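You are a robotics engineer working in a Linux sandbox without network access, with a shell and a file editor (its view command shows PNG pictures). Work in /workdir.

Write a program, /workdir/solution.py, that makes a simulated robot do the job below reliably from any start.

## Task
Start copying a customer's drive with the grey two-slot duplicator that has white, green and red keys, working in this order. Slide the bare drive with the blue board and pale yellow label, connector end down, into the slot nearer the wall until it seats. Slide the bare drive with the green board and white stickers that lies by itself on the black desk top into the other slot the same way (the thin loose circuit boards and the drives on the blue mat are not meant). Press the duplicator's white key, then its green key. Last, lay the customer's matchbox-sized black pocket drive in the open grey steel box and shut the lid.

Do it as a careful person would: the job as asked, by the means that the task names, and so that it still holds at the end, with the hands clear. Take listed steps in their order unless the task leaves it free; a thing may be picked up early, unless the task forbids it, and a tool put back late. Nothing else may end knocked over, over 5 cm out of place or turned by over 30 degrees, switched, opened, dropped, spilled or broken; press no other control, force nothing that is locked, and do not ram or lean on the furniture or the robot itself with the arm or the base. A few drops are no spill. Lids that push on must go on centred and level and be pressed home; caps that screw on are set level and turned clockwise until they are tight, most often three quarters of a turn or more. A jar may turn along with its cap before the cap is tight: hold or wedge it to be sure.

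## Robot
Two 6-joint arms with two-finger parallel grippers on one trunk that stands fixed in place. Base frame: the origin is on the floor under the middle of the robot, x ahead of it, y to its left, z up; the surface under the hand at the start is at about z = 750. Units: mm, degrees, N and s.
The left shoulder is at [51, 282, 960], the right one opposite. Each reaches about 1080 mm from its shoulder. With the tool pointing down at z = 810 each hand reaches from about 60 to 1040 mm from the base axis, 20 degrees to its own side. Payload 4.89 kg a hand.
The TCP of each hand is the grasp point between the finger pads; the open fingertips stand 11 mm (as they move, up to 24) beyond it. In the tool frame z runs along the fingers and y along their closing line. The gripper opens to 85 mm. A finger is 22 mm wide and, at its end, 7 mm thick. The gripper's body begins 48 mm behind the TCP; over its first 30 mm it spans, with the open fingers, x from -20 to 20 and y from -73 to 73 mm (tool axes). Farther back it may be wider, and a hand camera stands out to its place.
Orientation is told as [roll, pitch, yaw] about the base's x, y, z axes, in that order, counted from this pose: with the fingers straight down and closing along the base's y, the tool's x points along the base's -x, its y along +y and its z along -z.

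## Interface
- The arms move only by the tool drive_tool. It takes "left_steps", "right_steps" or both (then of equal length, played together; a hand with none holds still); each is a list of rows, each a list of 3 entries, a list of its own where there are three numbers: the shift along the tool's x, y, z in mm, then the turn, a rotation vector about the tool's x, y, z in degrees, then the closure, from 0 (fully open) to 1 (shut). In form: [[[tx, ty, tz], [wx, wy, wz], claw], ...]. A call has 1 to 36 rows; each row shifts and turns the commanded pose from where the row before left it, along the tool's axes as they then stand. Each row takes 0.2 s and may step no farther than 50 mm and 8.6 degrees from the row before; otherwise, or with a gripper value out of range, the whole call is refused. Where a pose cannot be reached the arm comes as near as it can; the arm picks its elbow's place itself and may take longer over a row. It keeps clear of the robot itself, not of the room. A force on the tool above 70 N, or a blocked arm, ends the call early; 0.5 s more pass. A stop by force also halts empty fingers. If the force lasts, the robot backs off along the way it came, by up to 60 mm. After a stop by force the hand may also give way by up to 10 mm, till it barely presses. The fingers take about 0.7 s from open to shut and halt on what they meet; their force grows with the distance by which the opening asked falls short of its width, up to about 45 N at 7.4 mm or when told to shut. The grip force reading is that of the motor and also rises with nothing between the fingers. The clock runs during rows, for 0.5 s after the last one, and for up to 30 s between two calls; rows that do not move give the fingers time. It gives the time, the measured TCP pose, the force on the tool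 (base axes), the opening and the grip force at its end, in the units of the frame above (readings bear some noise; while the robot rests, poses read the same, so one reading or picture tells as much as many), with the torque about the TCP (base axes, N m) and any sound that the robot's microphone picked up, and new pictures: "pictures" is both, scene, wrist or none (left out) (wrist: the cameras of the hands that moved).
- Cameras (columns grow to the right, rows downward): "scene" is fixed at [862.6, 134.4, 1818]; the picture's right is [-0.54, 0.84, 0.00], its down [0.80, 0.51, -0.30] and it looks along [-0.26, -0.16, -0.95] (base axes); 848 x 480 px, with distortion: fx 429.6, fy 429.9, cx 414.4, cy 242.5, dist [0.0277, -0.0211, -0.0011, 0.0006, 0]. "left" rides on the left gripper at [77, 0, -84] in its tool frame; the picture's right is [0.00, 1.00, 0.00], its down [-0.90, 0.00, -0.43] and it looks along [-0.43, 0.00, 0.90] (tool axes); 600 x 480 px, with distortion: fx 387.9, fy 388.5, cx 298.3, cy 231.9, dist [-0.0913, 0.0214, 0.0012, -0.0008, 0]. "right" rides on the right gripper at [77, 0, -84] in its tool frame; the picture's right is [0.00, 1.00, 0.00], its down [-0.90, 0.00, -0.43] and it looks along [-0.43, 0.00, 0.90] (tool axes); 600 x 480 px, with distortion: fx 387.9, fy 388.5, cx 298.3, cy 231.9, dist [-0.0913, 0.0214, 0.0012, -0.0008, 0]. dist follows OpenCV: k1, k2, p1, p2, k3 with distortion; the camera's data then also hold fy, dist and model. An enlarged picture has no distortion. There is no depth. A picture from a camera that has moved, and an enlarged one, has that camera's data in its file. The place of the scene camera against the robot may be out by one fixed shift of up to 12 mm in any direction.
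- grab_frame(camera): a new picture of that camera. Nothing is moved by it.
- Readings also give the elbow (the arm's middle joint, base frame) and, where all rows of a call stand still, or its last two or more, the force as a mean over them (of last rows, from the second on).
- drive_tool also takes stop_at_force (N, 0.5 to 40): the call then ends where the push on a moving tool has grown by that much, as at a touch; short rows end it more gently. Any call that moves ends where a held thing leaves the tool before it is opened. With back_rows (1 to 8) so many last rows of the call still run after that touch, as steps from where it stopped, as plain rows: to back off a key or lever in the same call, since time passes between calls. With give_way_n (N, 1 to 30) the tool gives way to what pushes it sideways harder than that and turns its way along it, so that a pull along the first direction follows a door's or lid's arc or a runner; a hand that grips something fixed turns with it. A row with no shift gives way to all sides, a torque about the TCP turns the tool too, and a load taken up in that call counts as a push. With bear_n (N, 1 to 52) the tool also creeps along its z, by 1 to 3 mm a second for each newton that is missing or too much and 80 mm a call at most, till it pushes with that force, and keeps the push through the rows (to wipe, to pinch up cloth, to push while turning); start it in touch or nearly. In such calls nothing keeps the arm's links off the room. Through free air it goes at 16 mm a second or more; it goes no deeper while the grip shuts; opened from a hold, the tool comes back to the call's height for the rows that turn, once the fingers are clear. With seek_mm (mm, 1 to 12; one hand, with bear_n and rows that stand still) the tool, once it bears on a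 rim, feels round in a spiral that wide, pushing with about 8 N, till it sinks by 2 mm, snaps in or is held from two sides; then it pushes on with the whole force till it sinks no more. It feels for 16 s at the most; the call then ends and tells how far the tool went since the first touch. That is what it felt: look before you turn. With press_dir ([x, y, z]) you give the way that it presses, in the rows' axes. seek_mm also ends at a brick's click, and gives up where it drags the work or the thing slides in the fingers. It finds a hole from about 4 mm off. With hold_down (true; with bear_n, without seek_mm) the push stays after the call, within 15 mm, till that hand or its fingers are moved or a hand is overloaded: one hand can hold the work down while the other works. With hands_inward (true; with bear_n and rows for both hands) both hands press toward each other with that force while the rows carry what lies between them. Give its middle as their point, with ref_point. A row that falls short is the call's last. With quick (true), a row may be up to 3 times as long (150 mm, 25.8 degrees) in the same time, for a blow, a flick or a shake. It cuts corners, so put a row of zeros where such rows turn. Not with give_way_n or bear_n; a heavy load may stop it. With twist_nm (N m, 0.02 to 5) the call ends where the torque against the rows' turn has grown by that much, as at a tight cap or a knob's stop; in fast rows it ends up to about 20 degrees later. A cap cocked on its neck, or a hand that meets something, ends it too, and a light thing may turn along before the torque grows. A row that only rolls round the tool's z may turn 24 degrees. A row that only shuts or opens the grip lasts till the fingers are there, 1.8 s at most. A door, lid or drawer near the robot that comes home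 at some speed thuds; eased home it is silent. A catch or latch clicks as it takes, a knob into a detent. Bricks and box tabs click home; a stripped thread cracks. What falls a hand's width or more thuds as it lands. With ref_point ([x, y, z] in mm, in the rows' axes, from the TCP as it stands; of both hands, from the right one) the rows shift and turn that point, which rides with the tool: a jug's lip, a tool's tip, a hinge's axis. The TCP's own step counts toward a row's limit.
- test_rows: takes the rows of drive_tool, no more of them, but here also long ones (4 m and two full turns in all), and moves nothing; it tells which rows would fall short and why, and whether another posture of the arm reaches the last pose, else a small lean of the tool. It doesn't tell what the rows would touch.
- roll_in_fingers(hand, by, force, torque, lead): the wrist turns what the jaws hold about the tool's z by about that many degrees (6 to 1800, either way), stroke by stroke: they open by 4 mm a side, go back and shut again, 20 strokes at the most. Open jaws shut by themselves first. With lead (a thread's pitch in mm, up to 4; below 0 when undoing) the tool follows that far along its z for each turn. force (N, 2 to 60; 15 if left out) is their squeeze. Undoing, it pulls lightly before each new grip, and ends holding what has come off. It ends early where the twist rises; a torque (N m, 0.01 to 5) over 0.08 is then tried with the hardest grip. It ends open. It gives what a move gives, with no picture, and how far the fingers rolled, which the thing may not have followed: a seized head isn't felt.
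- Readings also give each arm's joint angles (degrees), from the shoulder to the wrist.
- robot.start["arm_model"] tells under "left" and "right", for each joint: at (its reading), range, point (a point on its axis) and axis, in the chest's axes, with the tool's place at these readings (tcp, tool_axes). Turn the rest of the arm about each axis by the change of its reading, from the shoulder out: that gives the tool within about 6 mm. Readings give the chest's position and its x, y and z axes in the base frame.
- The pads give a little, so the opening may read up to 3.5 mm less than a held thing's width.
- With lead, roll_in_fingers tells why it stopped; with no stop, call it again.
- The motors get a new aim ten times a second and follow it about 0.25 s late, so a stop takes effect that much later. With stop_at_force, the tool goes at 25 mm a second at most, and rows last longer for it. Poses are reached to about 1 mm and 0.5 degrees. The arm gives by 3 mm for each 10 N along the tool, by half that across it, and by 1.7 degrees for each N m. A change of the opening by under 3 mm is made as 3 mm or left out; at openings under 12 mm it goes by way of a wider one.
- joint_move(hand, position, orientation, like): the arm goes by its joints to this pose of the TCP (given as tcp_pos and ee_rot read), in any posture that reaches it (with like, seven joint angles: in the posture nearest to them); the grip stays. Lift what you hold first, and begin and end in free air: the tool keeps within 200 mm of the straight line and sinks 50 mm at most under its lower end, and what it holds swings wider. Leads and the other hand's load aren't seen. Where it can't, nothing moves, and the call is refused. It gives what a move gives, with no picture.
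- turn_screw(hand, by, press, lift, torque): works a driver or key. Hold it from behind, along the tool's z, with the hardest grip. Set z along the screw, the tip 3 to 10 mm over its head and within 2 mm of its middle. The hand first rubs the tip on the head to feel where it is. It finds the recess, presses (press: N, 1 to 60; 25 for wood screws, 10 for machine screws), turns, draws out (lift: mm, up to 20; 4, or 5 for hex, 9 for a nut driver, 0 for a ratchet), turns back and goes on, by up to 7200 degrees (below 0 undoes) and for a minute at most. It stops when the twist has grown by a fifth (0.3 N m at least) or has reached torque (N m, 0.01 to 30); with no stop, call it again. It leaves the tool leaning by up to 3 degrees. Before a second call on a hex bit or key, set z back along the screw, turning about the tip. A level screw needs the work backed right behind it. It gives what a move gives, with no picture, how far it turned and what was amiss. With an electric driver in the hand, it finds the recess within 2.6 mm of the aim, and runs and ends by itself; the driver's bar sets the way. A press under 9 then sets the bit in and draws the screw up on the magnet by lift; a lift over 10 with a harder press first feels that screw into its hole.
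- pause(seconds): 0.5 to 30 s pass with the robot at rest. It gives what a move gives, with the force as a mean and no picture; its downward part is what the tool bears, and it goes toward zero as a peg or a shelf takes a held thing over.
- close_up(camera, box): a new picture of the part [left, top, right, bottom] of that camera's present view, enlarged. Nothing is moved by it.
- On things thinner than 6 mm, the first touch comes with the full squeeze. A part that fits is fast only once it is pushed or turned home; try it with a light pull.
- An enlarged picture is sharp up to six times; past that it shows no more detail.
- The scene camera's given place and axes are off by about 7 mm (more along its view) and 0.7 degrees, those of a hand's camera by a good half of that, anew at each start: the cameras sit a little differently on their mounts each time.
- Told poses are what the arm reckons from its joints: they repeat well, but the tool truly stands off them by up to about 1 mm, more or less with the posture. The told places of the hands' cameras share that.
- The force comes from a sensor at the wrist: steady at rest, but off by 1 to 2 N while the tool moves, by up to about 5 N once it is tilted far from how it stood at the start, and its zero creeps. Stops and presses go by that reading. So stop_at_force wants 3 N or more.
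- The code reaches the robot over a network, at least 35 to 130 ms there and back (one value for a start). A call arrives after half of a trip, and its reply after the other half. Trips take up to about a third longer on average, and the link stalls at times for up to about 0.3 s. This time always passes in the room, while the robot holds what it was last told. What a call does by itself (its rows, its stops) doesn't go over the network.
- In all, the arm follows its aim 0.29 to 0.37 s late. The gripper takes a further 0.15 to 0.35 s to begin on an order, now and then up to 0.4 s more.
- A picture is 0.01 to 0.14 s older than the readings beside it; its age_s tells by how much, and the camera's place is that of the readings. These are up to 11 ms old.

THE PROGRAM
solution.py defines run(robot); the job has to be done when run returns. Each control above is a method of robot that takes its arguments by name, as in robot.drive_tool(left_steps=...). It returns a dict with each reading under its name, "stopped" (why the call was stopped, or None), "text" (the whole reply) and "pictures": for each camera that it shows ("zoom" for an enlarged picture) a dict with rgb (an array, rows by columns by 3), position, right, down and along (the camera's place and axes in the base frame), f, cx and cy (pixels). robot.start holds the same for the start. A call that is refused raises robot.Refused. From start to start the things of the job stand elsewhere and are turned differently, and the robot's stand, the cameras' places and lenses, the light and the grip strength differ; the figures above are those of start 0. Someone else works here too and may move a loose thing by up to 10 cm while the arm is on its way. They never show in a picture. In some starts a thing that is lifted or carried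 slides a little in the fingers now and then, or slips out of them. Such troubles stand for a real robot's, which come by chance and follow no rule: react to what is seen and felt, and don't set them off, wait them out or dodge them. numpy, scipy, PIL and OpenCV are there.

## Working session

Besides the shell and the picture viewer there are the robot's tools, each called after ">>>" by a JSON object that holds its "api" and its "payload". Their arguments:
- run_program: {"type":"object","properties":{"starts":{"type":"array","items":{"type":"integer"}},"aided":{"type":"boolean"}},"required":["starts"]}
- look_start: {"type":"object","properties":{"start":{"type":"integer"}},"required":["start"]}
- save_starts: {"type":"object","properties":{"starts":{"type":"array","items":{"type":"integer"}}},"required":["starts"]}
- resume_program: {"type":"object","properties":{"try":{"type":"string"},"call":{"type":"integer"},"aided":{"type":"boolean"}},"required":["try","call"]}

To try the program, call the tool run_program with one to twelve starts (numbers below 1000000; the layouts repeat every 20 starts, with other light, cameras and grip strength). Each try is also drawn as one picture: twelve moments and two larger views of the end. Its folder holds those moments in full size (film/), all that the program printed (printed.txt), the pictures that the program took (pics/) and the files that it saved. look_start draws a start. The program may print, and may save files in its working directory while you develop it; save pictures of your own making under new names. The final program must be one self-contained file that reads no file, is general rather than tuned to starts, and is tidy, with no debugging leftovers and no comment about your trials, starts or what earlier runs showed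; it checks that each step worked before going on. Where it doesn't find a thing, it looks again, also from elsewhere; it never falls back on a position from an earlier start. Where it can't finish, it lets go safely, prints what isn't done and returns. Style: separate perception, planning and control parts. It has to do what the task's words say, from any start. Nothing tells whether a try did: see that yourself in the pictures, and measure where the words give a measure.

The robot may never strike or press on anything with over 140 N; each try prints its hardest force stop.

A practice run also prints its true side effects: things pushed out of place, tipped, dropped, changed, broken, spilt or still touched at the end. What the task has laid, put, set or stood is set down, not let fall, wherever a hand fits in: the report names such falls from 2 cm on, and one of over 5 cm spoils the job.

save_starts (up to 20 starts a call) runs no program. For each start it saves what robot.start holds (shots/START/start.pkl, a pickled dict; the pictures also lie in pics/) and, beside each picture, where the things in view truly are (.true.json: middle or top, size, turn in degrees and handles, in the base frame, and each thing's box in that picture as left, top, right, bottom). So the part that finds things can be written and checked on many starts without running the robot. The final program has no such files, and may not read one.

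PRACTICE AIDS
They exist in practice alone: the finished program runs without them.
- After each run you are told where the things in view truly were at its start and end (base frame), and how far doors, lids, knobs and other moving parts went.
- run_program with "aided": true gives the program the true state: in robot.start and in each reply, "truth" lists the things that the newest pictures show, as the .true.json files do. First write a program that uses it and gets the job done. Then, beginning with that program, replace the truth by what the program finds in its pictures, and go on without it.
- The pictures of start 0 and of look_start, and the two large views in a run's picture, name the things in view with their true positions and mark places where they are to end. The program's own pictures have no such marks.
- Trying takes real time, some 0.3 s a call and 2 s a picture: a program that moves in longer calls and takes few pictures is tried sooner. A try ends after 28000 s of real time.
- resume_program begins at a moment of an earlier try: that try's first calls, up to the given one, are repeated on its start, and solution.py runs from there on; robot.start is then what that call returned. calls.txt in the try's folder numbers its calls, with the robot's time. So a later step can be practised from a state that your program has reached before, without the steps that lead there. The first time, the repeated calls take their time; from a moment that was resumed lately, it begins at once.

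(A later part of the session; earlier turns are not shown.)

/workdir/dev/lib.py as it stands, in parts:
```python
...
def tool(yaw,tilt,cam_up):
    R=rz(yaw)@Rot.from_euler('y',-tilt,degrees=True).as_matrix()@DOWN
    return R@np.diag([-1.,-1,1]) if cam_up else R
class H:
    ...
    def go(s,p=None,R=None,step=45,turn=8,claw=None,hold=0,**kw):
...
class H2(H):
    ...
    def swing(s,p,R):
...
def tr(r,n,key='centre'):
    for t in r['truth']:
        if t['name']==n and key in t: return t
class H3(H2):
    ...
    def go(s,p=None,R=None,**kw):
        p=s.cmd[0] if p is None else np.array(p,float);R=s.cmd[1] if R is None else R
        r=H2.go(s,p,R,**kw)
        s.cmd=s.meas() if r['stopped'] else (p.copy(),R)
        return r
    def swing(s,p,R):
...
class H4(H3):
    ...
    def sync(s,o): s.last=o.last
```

>>> {"api": "run_program", "payload": {"starts": [20], "aided": true}}

```text
start 20: the program ran to its end; ended at 82 s after 82 calls; force stops 0; side effects: none; picture: runs/008_start20/film.png
truly, at the start (base frame, mm): old customer drive middle [850.0, 50.0, 755.0], turned 90.0 degrees; duplicator's source bay top [1048.0, 50.0, 772.0], turned -90.0 degrees; new blank drive middle [690.0, 90.0, 755.0], turned 90.0 degrees; duplicator's target bay top [1014.0, 50.0, 772.0], turned -90.0 degrees; duplicator power key middle [985.0, 94.0, 809.0], slid to -0.0 (shut 0.0, open 2.0); duplicator clone key middle [985.0, 50.0, 809.0], slid to -0.0 (shut 0.0, open 2.0); small pocket drive middle [854.0, -140.0, 755.0], turned -90.0 degrees; steel drive box top [420.0, -107.0, 753.0], turned 176.0 degrees; steel box lid middle [414.0, -195.0, 854.0], turned to 110.0 degrees (shut 0.0, open 110.0); black rubber bumper middle [620.0,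 180.0, 753.0], turned -60.0 degrees; black rubber bumper middle [632.0, 158.0, 753.0], turned 10.0 degrees; free grey cable end middle [677.0, 245.0, 753.0], turned 172.0 degrees; black adapter plug middle [545.0, 244.0, 754.0], turned -160.0 degrees; marker pen middle [525.0, 90.0, 759.0], turned -84.0 degrees; second grey cable end middle [712.0, 245.0, 753.0], turned -170.0 degrees; kitchen scale middle [625.0, -355.0, 759.0], turned -97.0 degrees
truly, at the end (base frame, mm): old customer drive middle [850.0, 50.0, 755.0], turned 90.0 degrees; duplicator's source bay top [1048.0, 50.0, 772.0], turned -90.0 degrees; new blank drive middle [690.0, 90.0, 755.0], turned 90.0 degrees; duplicator's target bay top [1014.0, 50.0, 772.0], turned -90.0 degrees; duplicator power key middle [985.0, 94.0, 809.0], slid to -0.0 (shut 0.0, open 2.0); duplicator clone key middle [985.0, 50.0, 809.0], slid to -0.0 (shut 0.0, open 2.0); small pocket drive middle [854.0, -140.0, 755.0], turned -90.0 degrees; steel drive box top [420.0, -107.0, 753.0], turned 176.0 degrees; steel box lid middle [414.0, -195.0, 854.0], turned to 110.0 degrees (shut 0.0, open 110.0); box lock screw middle [408.0, -208.0, 898.0], turned to -0.0 degrees (shut 0.0, open 90.0); kitchen scale middle [625.0, -355.0, 759.0], turned -97.0 degrees; folded blue wiping cloth middle [590.0, -135.0, 753.0], its own corners [[503.0, -71.0, 751.0], [503.0, -78.0, 753.0], [507.0, -76.0, 754.0], [511.0, -73.0, 756.0]], 27% lying open; white screw pot middle [750.0, -235.0, 770.0], turned -90.0 degrees; black adapter plug middle [545.0, 244.0, 754.0], turned -160.0 degrees; kitchen scale tare button middle [533.0, -399.0, 769.0], slid to -0.0 (shut 0.0, open 2.0); marker pen middle [525.0, 90.0, 759.0], turned -84.0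 degrees
truly, parts that move: duplicator power key slides from 0 (shut) to 2 (open) mm: -0 at the start, -0 to -0 on the way, -0 at the end; duplicator clone key slides from 0 (shut) to 2 (open) mm: -0 at the start, -0 to -0 on the way, -0 at the end; steel box lid turns from 0 (shut) to 110 (open) degrees: 110 at the start, 110 to 110 on the way, 110 at the end; duplicator erase key slides from 0 (shut) to 2 (open) mm: -0 at the start, -0 to -0 on the way, -0 at the end; new blank drive connector slides from 0 (shut) to 0 (open) mm: 0 at the start, 0 to 0 on the way, 0 at the end; old customer drive connector slides from 0 (shut) to 0 (open) mm: 0 at the start, 0 to 0 on the way, 0 at the end; kitchen scale tare button slides from 0 (shut) to 2 (open) mm: -0 at the start, -0 to -0 on the way, -0 at the end; box lock screw turns from 0 (shut) to 90 (open) degrees: -0 at the start, -0 to -0 on the way, -0 at the end
0.13] gap 85.2 0.0 
26.0 [870.6, 50.3, 884.4] [-0.1, 69.8, 179.7] F [-0.6, 1.9, 0.3] gap 85.2 0.1 
27.1 [870.5, 50.0, 884.6] [-0.2, 69.8, 179.7] F [-0.07, 1.81, 0.17] gap 85.2 0.1 
28.9 [953.3, 49.2, 883.1] [-0.2, 45.4, 179.9] F [-0.1, 1.0, -0.3] gap 85.2 0.0 
30.0 [953.4, 49.2, 882.8] [-0.2, 45.3, 179.8] F [-0.09, 1.43, -0.1] gap 85.2 0.0 
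31.4 [957.7, 58.6, 886.2] [0.1, 41.6, 171.2] F [-0.1, 0.9, 0.1] gap 85.2 0.0 
32.5 [957.7, 58.3, 886.2] [0.1, 41.6, 171.2] F [-0.09, 0.98, 0.05] gap 85.2 0.1 
34.2 [955.6, 34.3, 882.6] [0.5, 45.5, -164.6] F [0.7, 2.6, 0.3] gap 85.2 0.1 
35.3 [955.6, 34.2, 882.7] [0.4, 45.5, -164.8] F [0.81, 2.45, -0.03] gap 85.2 0.0 
37.1 [800.8, 49.2, 950.5] [0.1, 44.9, -179.8] F [1.0, 1.7, 0.2] gap 85.2 0.1 
47.0 [903.9, 49.6, 921.6] [0.1, -24.9, -0.1] F [0.0, 1.0, -0.8] gap 85.2 0.0 
48.1 [904.0, 49.5, 921.7] [0.2, -24.9, -0.1] F [0.09, 0.46, -0.92] gap 85.2 0.0 
49.4 [958.0, 50.4, 887.8] [0.1, -29.7, 0.0] F [-0.3, 0.8, -0.4] gap 85.2 0.1 
50.5 [958.0, 50.4, 887.5] [0.1, -29.8, 0.0] F [-0.27, 0.76, -0.65] gap 85.2 0.1 
51.9 [961.6, 64.0, 887.0] [0.1, -30.2, -15.1] F [0.3, 0.7, 0.4] gap 85.2 0.0 
53.0 [961.7, 64.1, 887.0] [0.0, -30.2, -15.1] F [0.12, 0.9, -0.03] gap 85.2 0.1 
54.8 [959.9, 36.2, 887.3] [-0.3, -29.8, 15.1] F [-0.3, 1.0, 0.0] gap 85.2 0.0 
55.8 [960.0, 36.4, 886.9] [-0.3, -29.8, 15.0] F [-0.07, 1.15, -0.22] gap 85.2 0.1 
57.8 [819.2, 49.1, 901.7] [0.4, -0.4, 0.2] F [0.6, 0.1, -0.2] gap 85.2 0.2 
58.9 [819.6, 49.1, 901.5] [0.4, -0.1, 0.3] F [0.71, -0.21, -0.04] gap 85.2 0.0 
60.5 [710.1, 90.0, 903.3] [-0.1, 19.9, -0.3] F [0.6, -0.6, 0.2] gap 85.2 0.1 
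61.6 [710.1, 90.1, 903.3] [0.0, 20.1, -0.3] F [0.56, -0.52, -0.08] gap 85.2 0.0 
63.5 [600.4, 49.8, 1050.2] [-0.1, 19.7, 0.2] F [0.7, 0.1, -0.6] gap 85.2 0.0 
65.5 [432.0, -119.9, 1014.5] [0.2, 20.3, 0.2] F [0.9, -0.6, 0.1] gap 85.2 0.0 
66.6 [431.7, -120.0, 1014.0] [0.1, 20.4, 0.2] F [0.81, -0.41, 0.63] gap 85.2 0.1 
69.3 [369.8, -61.6, 1019.4] [0.1, -10.3, -60.2] F [0.5, 0.3, -0.8] gap 85.2 0.0 
70.4 [369.8, -61.8, 1019.2] [0.2, -10.2, -60.1] F [0.6, 0.22, -0.59] gap 85.2 0.1 
72.4 [419.9, -1.6, 986.3] [0.0, -25.0, -90.1] F [-0.2, 0.4, -0.5] gap 85.2 0.0 
73.5 [419.8, -1.6, 986.4] [0.0, -24.9, -90.0] F [-0.02, -0.04, 0.03] gap 85.2 0.1 
77.7 [364.0, -182.0, 1034.5] [0.1, 0.3, 30.1] F [0.7, 0.6, -0.1] gap 85.2 0.1 
78.8 [364.0, -181.9, 1034.8] [0.0, 0.3, 30.0] F [0.74, 0.82, 0.0] gap 85.2 0.0 
81.5 [449.4, 200.0, 1100.2] [-0.4, -0.1, -0.2] F [0.4, -0.5, -0.3] gap 85.2 0.1
```

```bash
cd /workdir; ls runs/008_start20; cat > dev/t2.py <<'E'
import pickle,json
L=pickle.load(open('runs/008_start20/log.pkl','rb'))
seen=set()
for tag,r in L:
    for t in r.get('truth',[]):
        k=t['name']+str('top' in t)
        if k not in seen:
            seen.add(k)
            if any(w in k for w in('connector','duplicator','lamp','tape','spray','bowl','dish','mesh','cup')):print(tag,json.dumps(t))
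print(sorted(seen))
print([(i,t) for i,(t,r) in enumerate(L)])
E
python3 dev/t2.py
```

```text
calls.txt
film
film.png
log.pkl
pics
printed.txt
solution.py
new {"name": "duplicator's source bay", "top": [1048.0, 50.0, 772.0], "size": [73.0, 12.0], "yaw": -90.0}
new {"name": "duplicator's target bay", "top": [1014.0, 50.0, 772.0], "size": [73.0, 12.0], "yaw": -90.0}
new {"name": "duplicator power key", "centre": [985.0, 94.0, 809.0], "handles": [[985.0, 94.0, 811.0]], "moves": "slides", "axis": [0.0, 0.0, -1.0], "now": -0.0, "shut_open": [0.0, 2.0]}
new {"name": "duplicator clone key", "centre": [985.0, 50.0, 809.0], "handles": [[985.0, 50.0, 811.0]], "moves": "slides", "axis": [0.0, 0.0, -1.0], "now": -0.0, "shut_open": [0.0, 2.0]}
old {"name": "new blank drive connector", "centre": [739.0, 86.0, 755.0], "moves": "slides", "axis": [0.0, 1.0, 0.0], "now": 0.0, "shut_open": [0.0, 0.0]}
old {"name": "amber tape roll", "centre": [825.0, 190.0, 759.0], "size": [96.0, 96.0, 19.0], "yaw": -90.0, "tilt": 0, "foot_top_z": [750.0, 769.0]}
old {"name": "duplicator erase key", "centre": [985.0, 6.0, 809.0], "handles": [[985.0, 6.0, 811.0]], "moves": "slides", "axis": [0.0, 0.0, -1.0], "now": -0.0, "shut_open": [0.0, 2.0]}
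pd {"name": "steel parts dish", "centre": [875.0, -275.0, 771.0], "size": [150.0, 146.0, 42.0], "yaw": -90.0, "tilt": 0, "foot_top_z": [750.0, 792.0]}
dup {"name": "drive duplicator", "centre": [1020.0, 50.0, 779.0], "size": [150.0, 104.0, 58.0], "yaw": -90.0, "tilt": 0, "foot_top_z": [750.0, 808.0]}
dup {"name": "old customer drive connector", "centre": [899.0, 46.0, 755.0], "moves": "slides", "axis": [0.0, 1.0, 0.0], "now": 0.0, "shut_open": [0.0, 0.0]}
dup {"name": "spray bottle", "centre": [1040.0, 258.0, 885.0], "size": [111.0, 58.0, 270.0], "yaw": -10.0, "tilt": 0, "foot_top_z": [750.0, 1020.0]}
['amber tape rollFalse', 'black adapter plugFalse', 'black rubber bumperFalse', 'box lock screwFalse', 'drive duplicatorFalse', 'duplicator clone keyFalse', 'duplicator erase keyFalse', 'duplicator power keyFalse', "duplicator's source bayTrue", "duplicator's target bayTrue", 'far silver cable endFalse', 'folded blue wiping clothFalse', 'free grey cable endFalse', 'job cardFalse', 'kitchen scale tare buttonFalse', 'kitchen scaleFalse', 'loose blue drive boardFalse', 'loose green drive boardFalse', 'marker penFalse', 'new blank drive connectorFalse', 'new blank driveFalse', 'old customer drive connectorFalse', 'old customer driveFalse', 'rubber stampFalse', 'small pocket driveFalse', 'spare screwFalse', 'spray bottleFalse', 'steel box lidFalse', 'steel drive boxFalse', 'steel drive boxTrue', 'steel parts dishFalse', 'stray screwFalse', 'white screw potFalse']
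[(0, 'new'), (1, 'new_z'), (2, 'new'), (3, 'new_z'), (4, 'old'), (5, 'old_z'), (6, 'old'), (7, 'old_z'), (8, 'pd'), (9, 'pd_z'), (10, 'dup'), (11, 'dup_z'), (12, 'dup'), (13, 'dup_z'), (14, 'dup'), (15, 'dup_z'), (16, 'dup'), (17, 'dup_z'), (18, 'dup'), (19, 'dup_z'), (20, 'dup'), (21, 'dup_z'), (22, 'dup'), (23, 'dup_z'), (24, 'dup'), (25, 'dup_z'), (26, 'old'), (27, 'old_z'), (28, 'new'), (29, 'new_z'), (30, 'box'), (31, 'box_z'), (32, 'box'), (33, 'box_z'), (34, 'box'), (35, 'box_z'), (36, 'box'), (37, 'box_z')]
```

```bash
cd /workdir; cat > dev/cal.py <<'E'
import pickle,cv2,numpy as np
from scipy.optimize import least_squares
from scipy.spatial.transform import Rotation as Rot
class Cam:
    def __init__(s,p,x=np.zeros(6)):
        s.p=p;s.rgb=p['rgb'];R=np.c_[p['right'],p['down'],p['along']];R=Rot.from_matrix(R).as_matrix()
        s.o=p['position']+R@x[:3];s.R=R@Rot.from_rotvec(np.radians(x[3:])).as_matrix()
        s.K=np.array([[p['f'],0,p['cx']],[0,p.get('fy',p['f']),p['cy']],[0,0,1.]]);s.d=np.array(p.get('dist',np.zeros(5)),float)
    def proj(s,P):
        c=(P-s.o)@s.R;x=c[...,0]/c[...,2];y=c[...,1]/c[...,2];r=x*x+y*y;k1,k2,p1,p2,k3=s.d
        f=1+r*(k1+r*(k2+r*k3))
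        return np.stack([s.K[0,0]*(x*f+2*p1*x*y+p2*(r+2*x*x))+s.K[0,2],s.K[1,1]*(y*f+p1*(r+2*y*y)+2*p2*x*y)+s.K[1,2]],-1)
    def ray(s,uv):
        n=cv2.undistortPoints(np.float64(uv).reshape(-1,1,2),s.K,s.d).reshape(-1,2)
        d=np.c_[n,np.ones(len(n))]@s.R.T;return d/np.linalg.norm(d,axis=1)[:,None]
    def rect(s,o,ex,ey,a,b,res):
        "picture with columns along ex over range a, rows along ey over range b"
        u,v=np.meshgrid(np.arange(a[0],a[1],res)+res/2,np.arange(b[0],b[1],res)+res/2)
        uv=s.proj(np.array(o)+u[...,None]*np.array(ex)+v[...,None]*np.array(ey)).astype(np.float32)
        return cv2.remap(s.rgb,uv[...,0],uv[...,1],cv2.INTER_CUBIC)
def calib(pics):
    sift=cv2.SIFT_create(contrastThreshold=0.015);F=[sift.detectAndCompute(cv2.cvtColor(p['rgb'],cv2.COLOR_RGB2GRAY),None) for p in pics]
    M=[];bf=cv2.BFMatcher()
    def err(a,b,ua,ub):
        da,db=a.ray(ua),b.ray(ub);n=np.cross(da,db);nn=np.linalg.norm(n,axis=1);w=b.o-a.o
        t=np.einsum('ij,ij->i',np.cross(w,db),n)/nn**2
        return (n@w)/nn,a.o+t[:,None]*da,nn
    for i in range(len(pics)):
        for j in range(i):
            m=[a for a,b in bf.knnMatch(F[i][1],F[j][1],k=2) if a.distance<0.7*b.distance]
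            if len(m)<8 or np.linalg.norm(pics[i]['position']-pics[j]['position'])<30:continue
            ua=np.array([F[i][0][a.queryIdx].pt for a in m])-.25;ub=np.array([F[j][0][a.trainIdx].pt for a in m])-.25
            e,P,nn=err(Cam(pics[i]),Cam(pics[j]),ua,ub)
            k=(abs(e)<10)&(P[:,2]>735)&(P[:,2]<830)&(nn>.1)
            if k.sum()>=6:M.append((i,j,ua[k],ub[k]))
    def res(x):
        C=[Cam(p,x) for p in pics];return np.concatenate([err(C[i],C[j],a,b)[0] for i,j,a,b in M]+[x/[3,3,3,.3,.3,.3]])
    r=least_squares(res,np.zeros(6),loss='soft_l1',f_scale=.3)
    print('pairs',len(M),'n',len(r.fun),'med',np.median(abs(r.fun)),'x',r.x.round(2))
    return r.x
if __name__=='__main__':
    L=pickle.load(open('runs/008_start20/log.pkl','rb'))
    x=calib([r['pictures']['left'] for t,r in L[:30] if 'left' in r['pictures']])
    np.save('dev/x20.npy',x)
E
python3 dev/cal.py
cat > dev/t3.py <<'E'
from cal import *
L=pickle.load(open('runs/008_start20/log.pkl','rb'));x=np.load('dev/x20.npy')
def C(i):return Cam(list(L[i][1]['pictures'].values())[0],x)
def grid(im,a,b,res,st=10):
    im=im.copy()
    for u in range(int(np.ceil(a[0]/st))*st,int(a[1]),st):
        c=int((u-a[0])/res);im[::6,c]=255,255,0;cv2.putText(im,str(u),(c+2,12),0,.4,(255,255,0))
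    for v in range(int(np.ceil(b[0]/st))*st,int(b[1]),st):
        c=int((v-b[0])/res);im[c,::6]=255,255,0;cv2.putText(im,str(v),(2,c-2),0,.4,(255,255,0))
    return im
if __name__=='__main__':
    a,b=(-42,42),(-57,57);res=.125
    ims=[grid(C(i).rect(o,[0,-1,0],[-1,0,0],a,b,res),a,b,res) for i,o in((5,[850,50,759.5]),(3,[690,90,759.5]))]
    a=(-24,24);ims.append(grid(C(9).rect([854,-140,760],[0,-1,0],[-1,0,0],a,b,res),a,b,res))
    cv2.imwrite('pics/a.png',np.hstack(ims)[...,::-1])
E
python3 dev/t3.py
```

```text
pairs 67 n 3601 med 0.2050817890315628 x [ 1.98 -1.3  -4.1   0.05  0.3  -0.08]
```

View /workdir/pics/a.png

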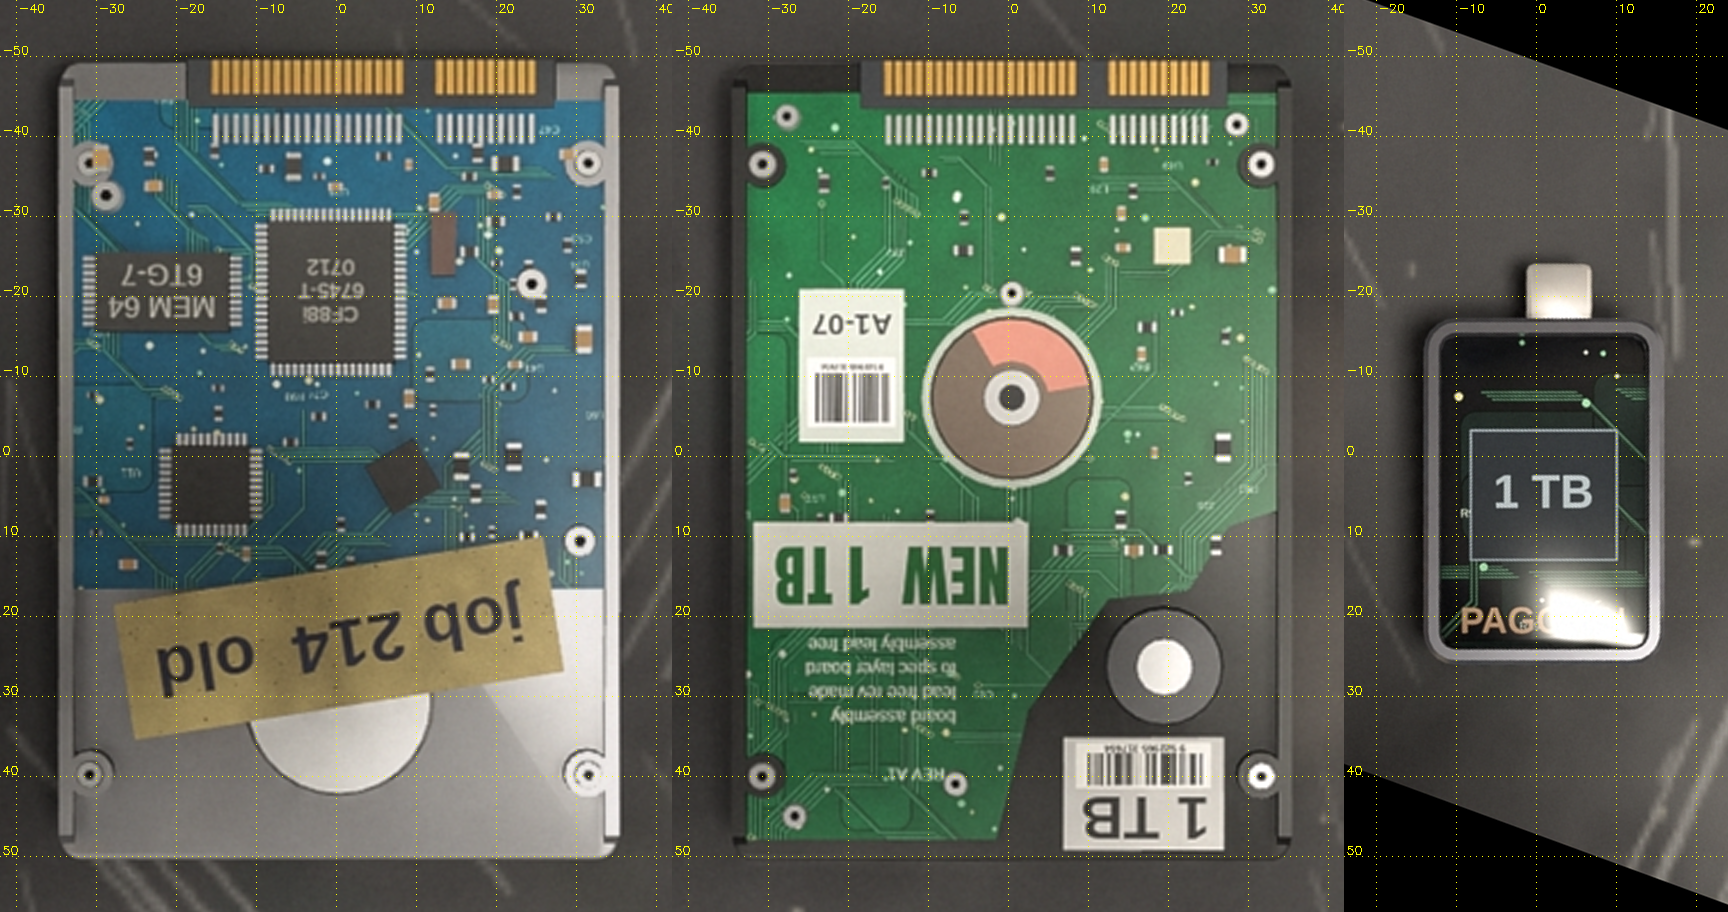

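```bash
cd /workdir; cat > dev/t4.py <<'E'
from t3 import *
a,b=(-80,80),(-57,57);res=.2
top=[grid(C(i).rect([1020,50,808],[0,-1,0],[-1,0,0],a,b,res),a,b,res) for i in (13,23)]
b2=(-66,8)
fr=[grid(C(i).rect([968,50,750],[0,-1,0],[0,0,-1],a,b2,res),a,b2,res) for i in (11,21)]
cv2.imwrite('pics/a.png',np.vstack([np.hstack(top),np.hstack(fr)])[...,::-1])
ims=[C(i).rgb[:478] for i in (31,33,35,37)]
cv2.imwrite('pics/b.png',np.vstack([np.hstack(ims[:2]),np.hstack(ims[2:])])[...,::-1])
E
python3 dev/t4.py
```

```text
(no output)
```

View /workdir/pics/a.png

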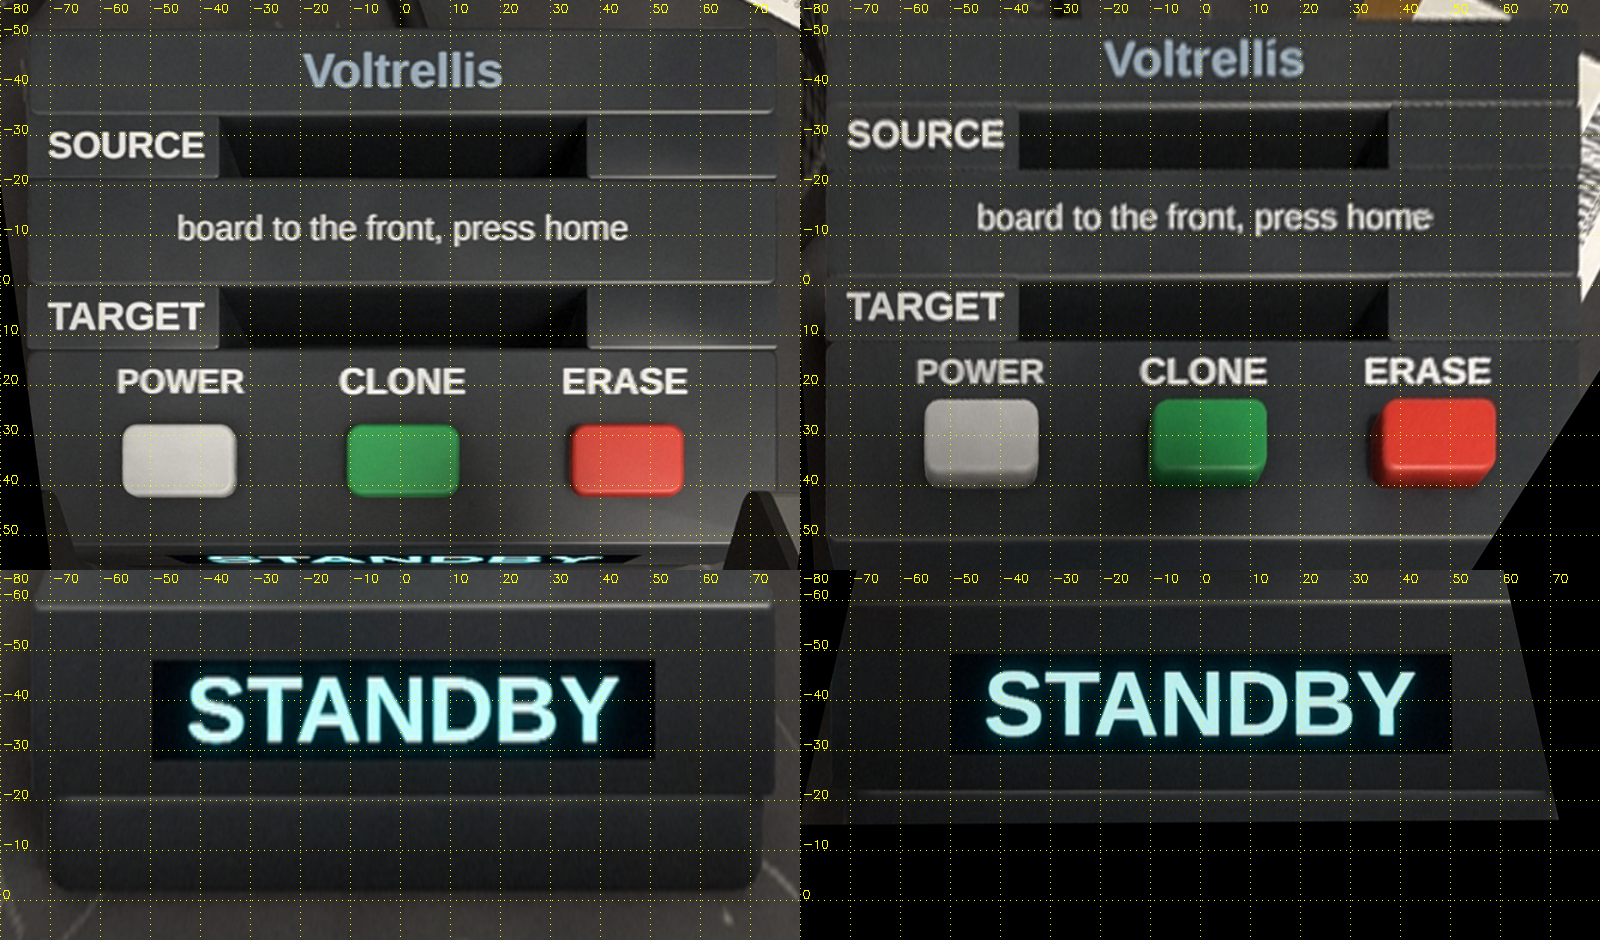

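View /workdir/pics/b.png

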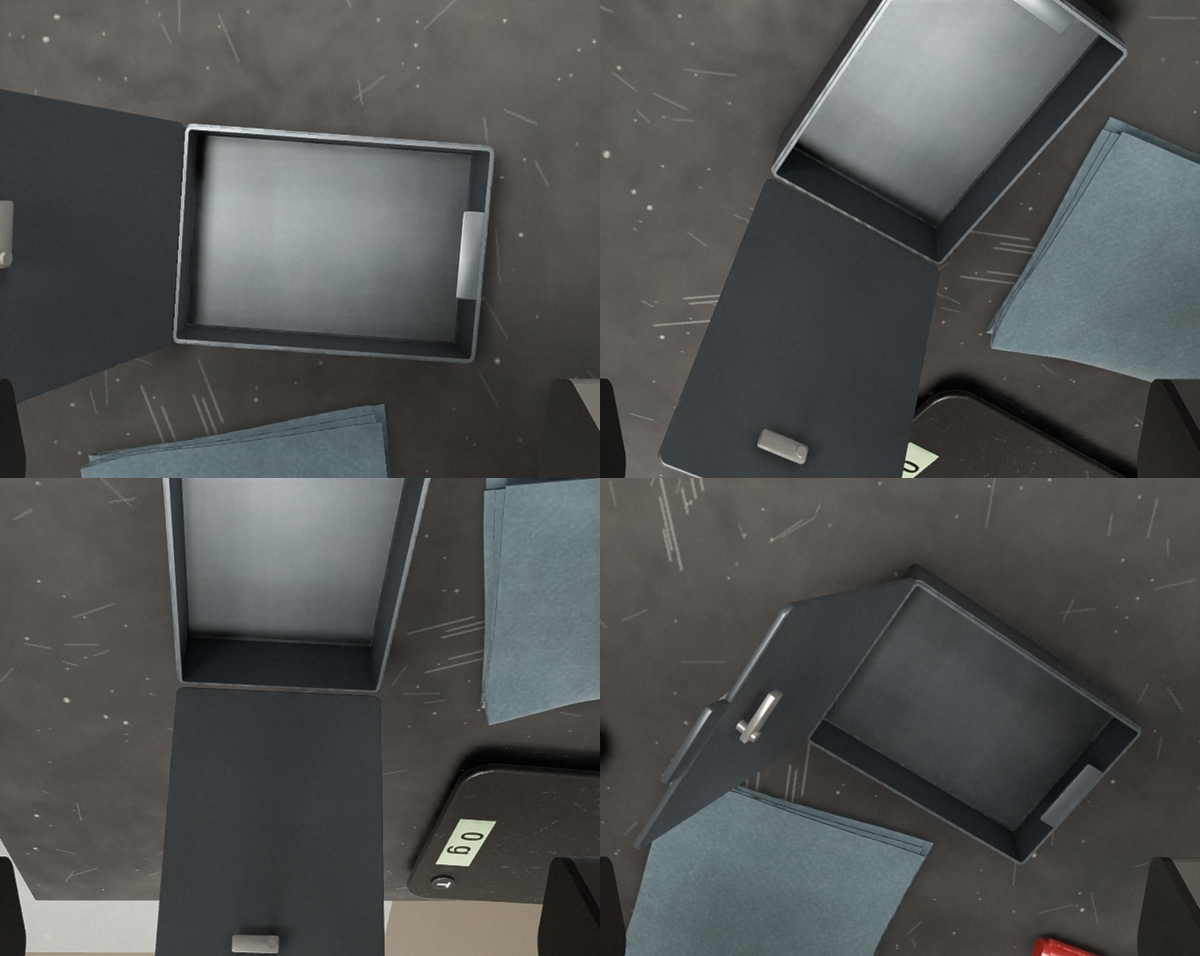

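```bash
cd /workdir; cat > dev/t5.py <<'E'
from t3 import *
DOWN=np.diag([-1.,1,-1])
def tp(r,side='left'): return np.array(r[side+'_tcp_pos']),Rot.from_euler('xyz',r[side+'_ee_rot'],degrees=True).as_matrix()@DOWN
print(L[30][1].keys())
st=pickle.load(open('shots/0/start.pkl','rb'))
out=[]
# camera in the tool frame as told
for s in range(20):
    st=pickle.load(open(f'shots/{s}/start.pkl','rb'))
    for side in('left','right'):
        p,R=tp(st,side);c=st['pictures'][side]
        if s<3:print(side,(R.T@(c['position']-p)).round(1),(R.T@c['along']).round(4),(R.T@c['right']).round(4))
    if s<12:out.append(cv2.resize(st['pictures']['left' if s%2 else 'right']['rgb'][290:440,30:190],None,fx=1.6,fy=1.6,interpolation=cv2.INTER_CUBIC))
top=np.vstack([np.hstack(out[:6]),np.hstack(out[6:])])
nom=dict(L[30][1]['pictures']['left']);s_,c_=0.4289,0.9034
nom.update(position=np.array([77.,0,-84]),right=np.array([0,1.,0]),down=np.array([-c_,0,-s_]),along=np.array([-s_,0,c_]))
c=Cam(nom,x);a,b=(-64,64),(-22,36)
im=c.rect([11,0,0],[0,1,0],[0,0,-1],a,b,1/12);im=(255*(im/255.)**.6).astype(np.uint8)
cv2.imwrite('pics/a.png',np.vstack([top,grid(im,a,b,1/12)])[...,::-1])
E
python3 dev/t5.py
```

```text
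dict_keys(['stopped', 'text', 'taken', 'truth', 'pictures'])
left [ 77.1   0.  -85.1] [-0.4306 -0.0011  0.9025] [-7.e-04  1.e+00  1.e-03]
right [ 77.3  -1.2 -83.4] [-0.4305 -0.0011  0.9026] [-1.5e-03  1.0e+00  5.0e-04]
left [ 76.5  -0.1 -85.8] [-4.306e-01 -2.000e-04  9.025e-01] [-4.e-04  1.e+00  1.e-04]
right [ 76.2   0.8 -83.5] [-4.308e-01 -7.000e-04  9.025e-01] [5.e-04 1.e+00 1.e-03]
left [ 76.7   0.  -86. ] [-0.4304 -0.0023  0.9026] [2.0e-04 1.0e+00 2.7e-03]
right [ 78.6  -0.1 -83.2] [-0.4304 -0.002   0.9027] [4.0e-04 1.0e+00 2.4e-03]
```

View /workdir/pics/a.png

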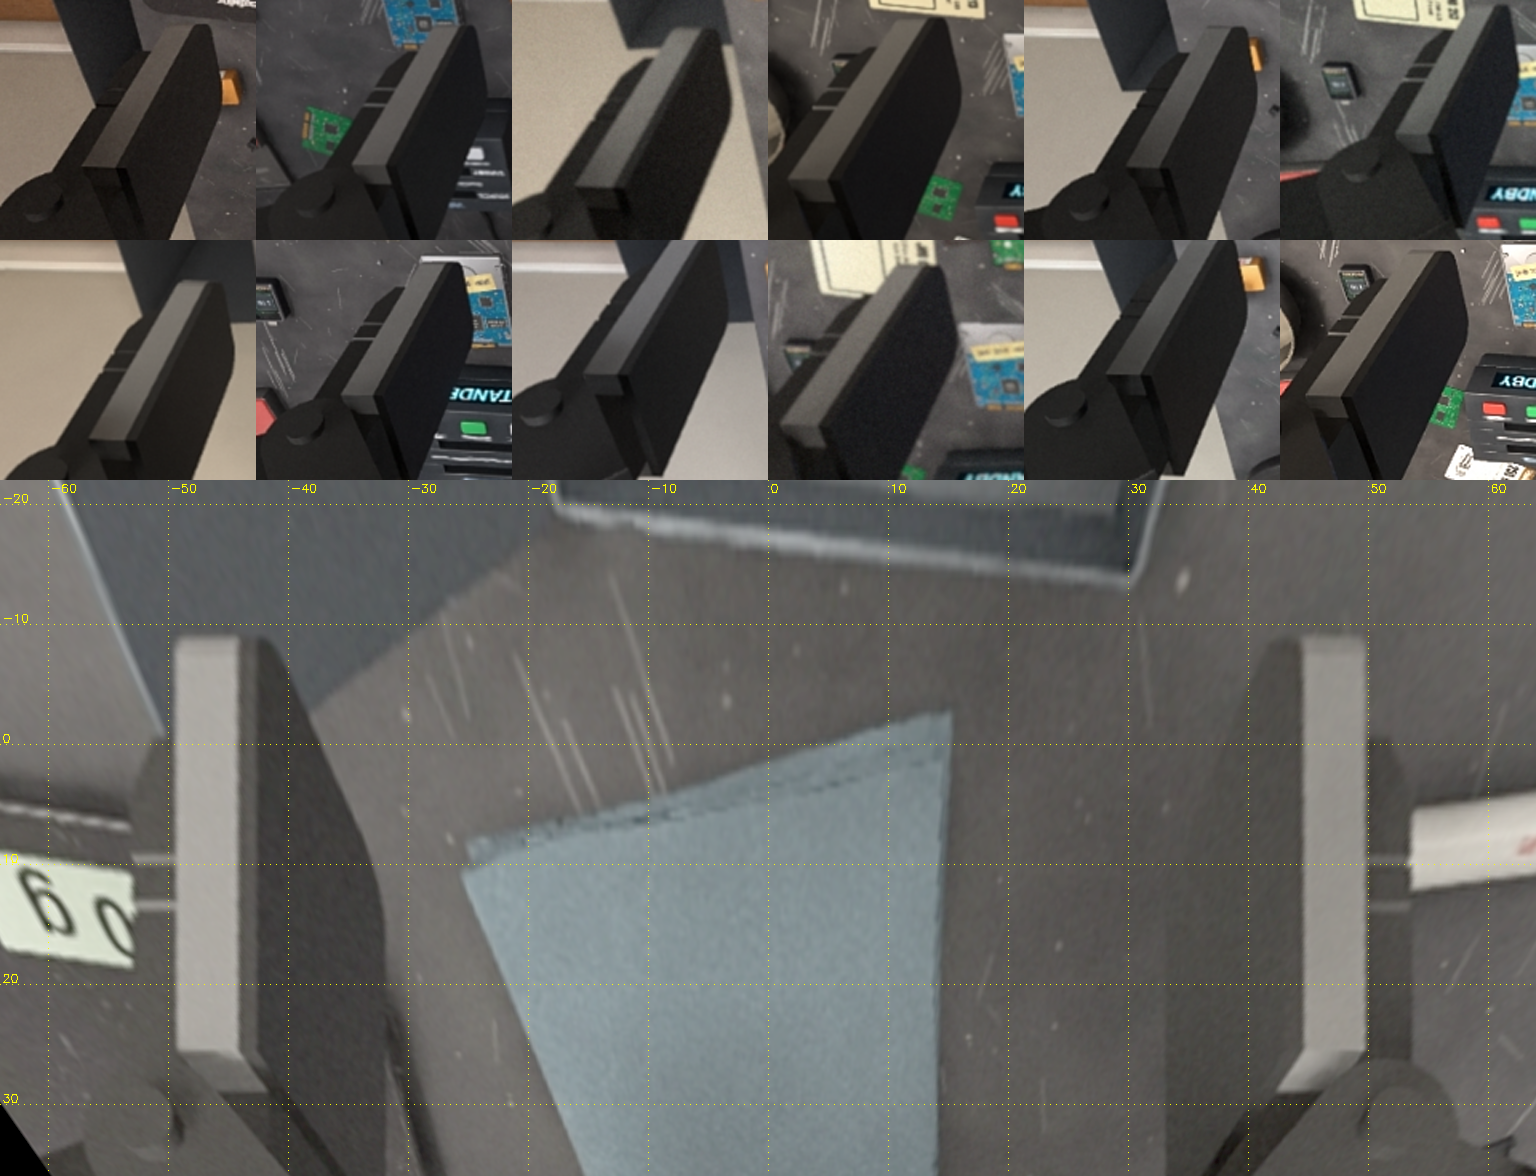

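```bash
cd /workdir; cat dev/lib.py > solution.py; cat >> solution.py <<'E'
def run(robot):
    log=[]
    l=H4(robot,'left');h=H4(robot,'right')
    l.show=h.show=lambda:None
    l.go([420,420,1120],tool(0,0,False));h.sync(l);h.go([420,-420,1120],tool(0,0,False));l.sync(h)
    sc=robot.start['pictures']['scene']
    def px(P):
        d=np.array(P,float)-sc['position'];z=d@sc['along'];return np.array([d@sc['right'],d@sc['down']])/z*sc['f']+[sc['cx'],sc['cy']],sc['f']/z
    for c in ([420,-60,760],[700,0,760],[950,0,760]):
        uv,s=px(c);r=250*s
        box=[max(0,uv[0]-r),max(0,uv[1]-r),min(848,uv[0]+r),min(480,uv[1]+r)]
        log.append(('scene',robot.close_up(camera='scene',box=[int(b) for b in box]),None))
    def view(h,tag,target,dist,yaw,tilt,up,swing=False):
        R=tool(yaw,tilt,up);p=np.array(target,float)-R@(np.array([77,0,-84])+dist*np.array([-.43,0,.903]))
        (h.swing if swing else h.go)(p,R);log.append((tag,robot.grab_frame(camera=h.side),h.last))
    T=lambda n,k='centre':np.array(tr(robot.start,n,k)[k])
    view(l,'far',[820,50,750],420,0,40,True,True)
    view(l,'dup',T("duplicator's target bay",'top')+[-15,0,36],230,0,50,True)
    view(l,'old',T('old customer drive')+[-10,0,0],260,0,35,True)
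    view(l,'new',T('new blank drive')+[-10,0,0],260,0,35,True)
    l.go([600,200,1100]);l.swing([420,420,1120],tool(0,0,False));h.sync(l)
    b=T('steel drive box','top');yaw=tr(robot.start,'steel drive box','top')['yaw']+90
    view(h,'boxfar',[520,-100,750],480,0,0,False)
    view(h,'box',b+[90,0,0],400,0,0,False)
    h.swing([b[0],b[1],1020],tool(yaw,0,False));log.append(('box2',robot.grab_frame(camera='right'),h.last))
    h.swing([600,-150,1020],tool(0,0,False))
    view(h,'pdfar',[830,-100,750],380,0,0,False)
    view(h,'pd',T('small pocket drive')+[20,0,0],230,0,0,False)
    pickle.dump((robot.start,log),open('log.pkl','wb'))
E
```

```text
(no output)
```

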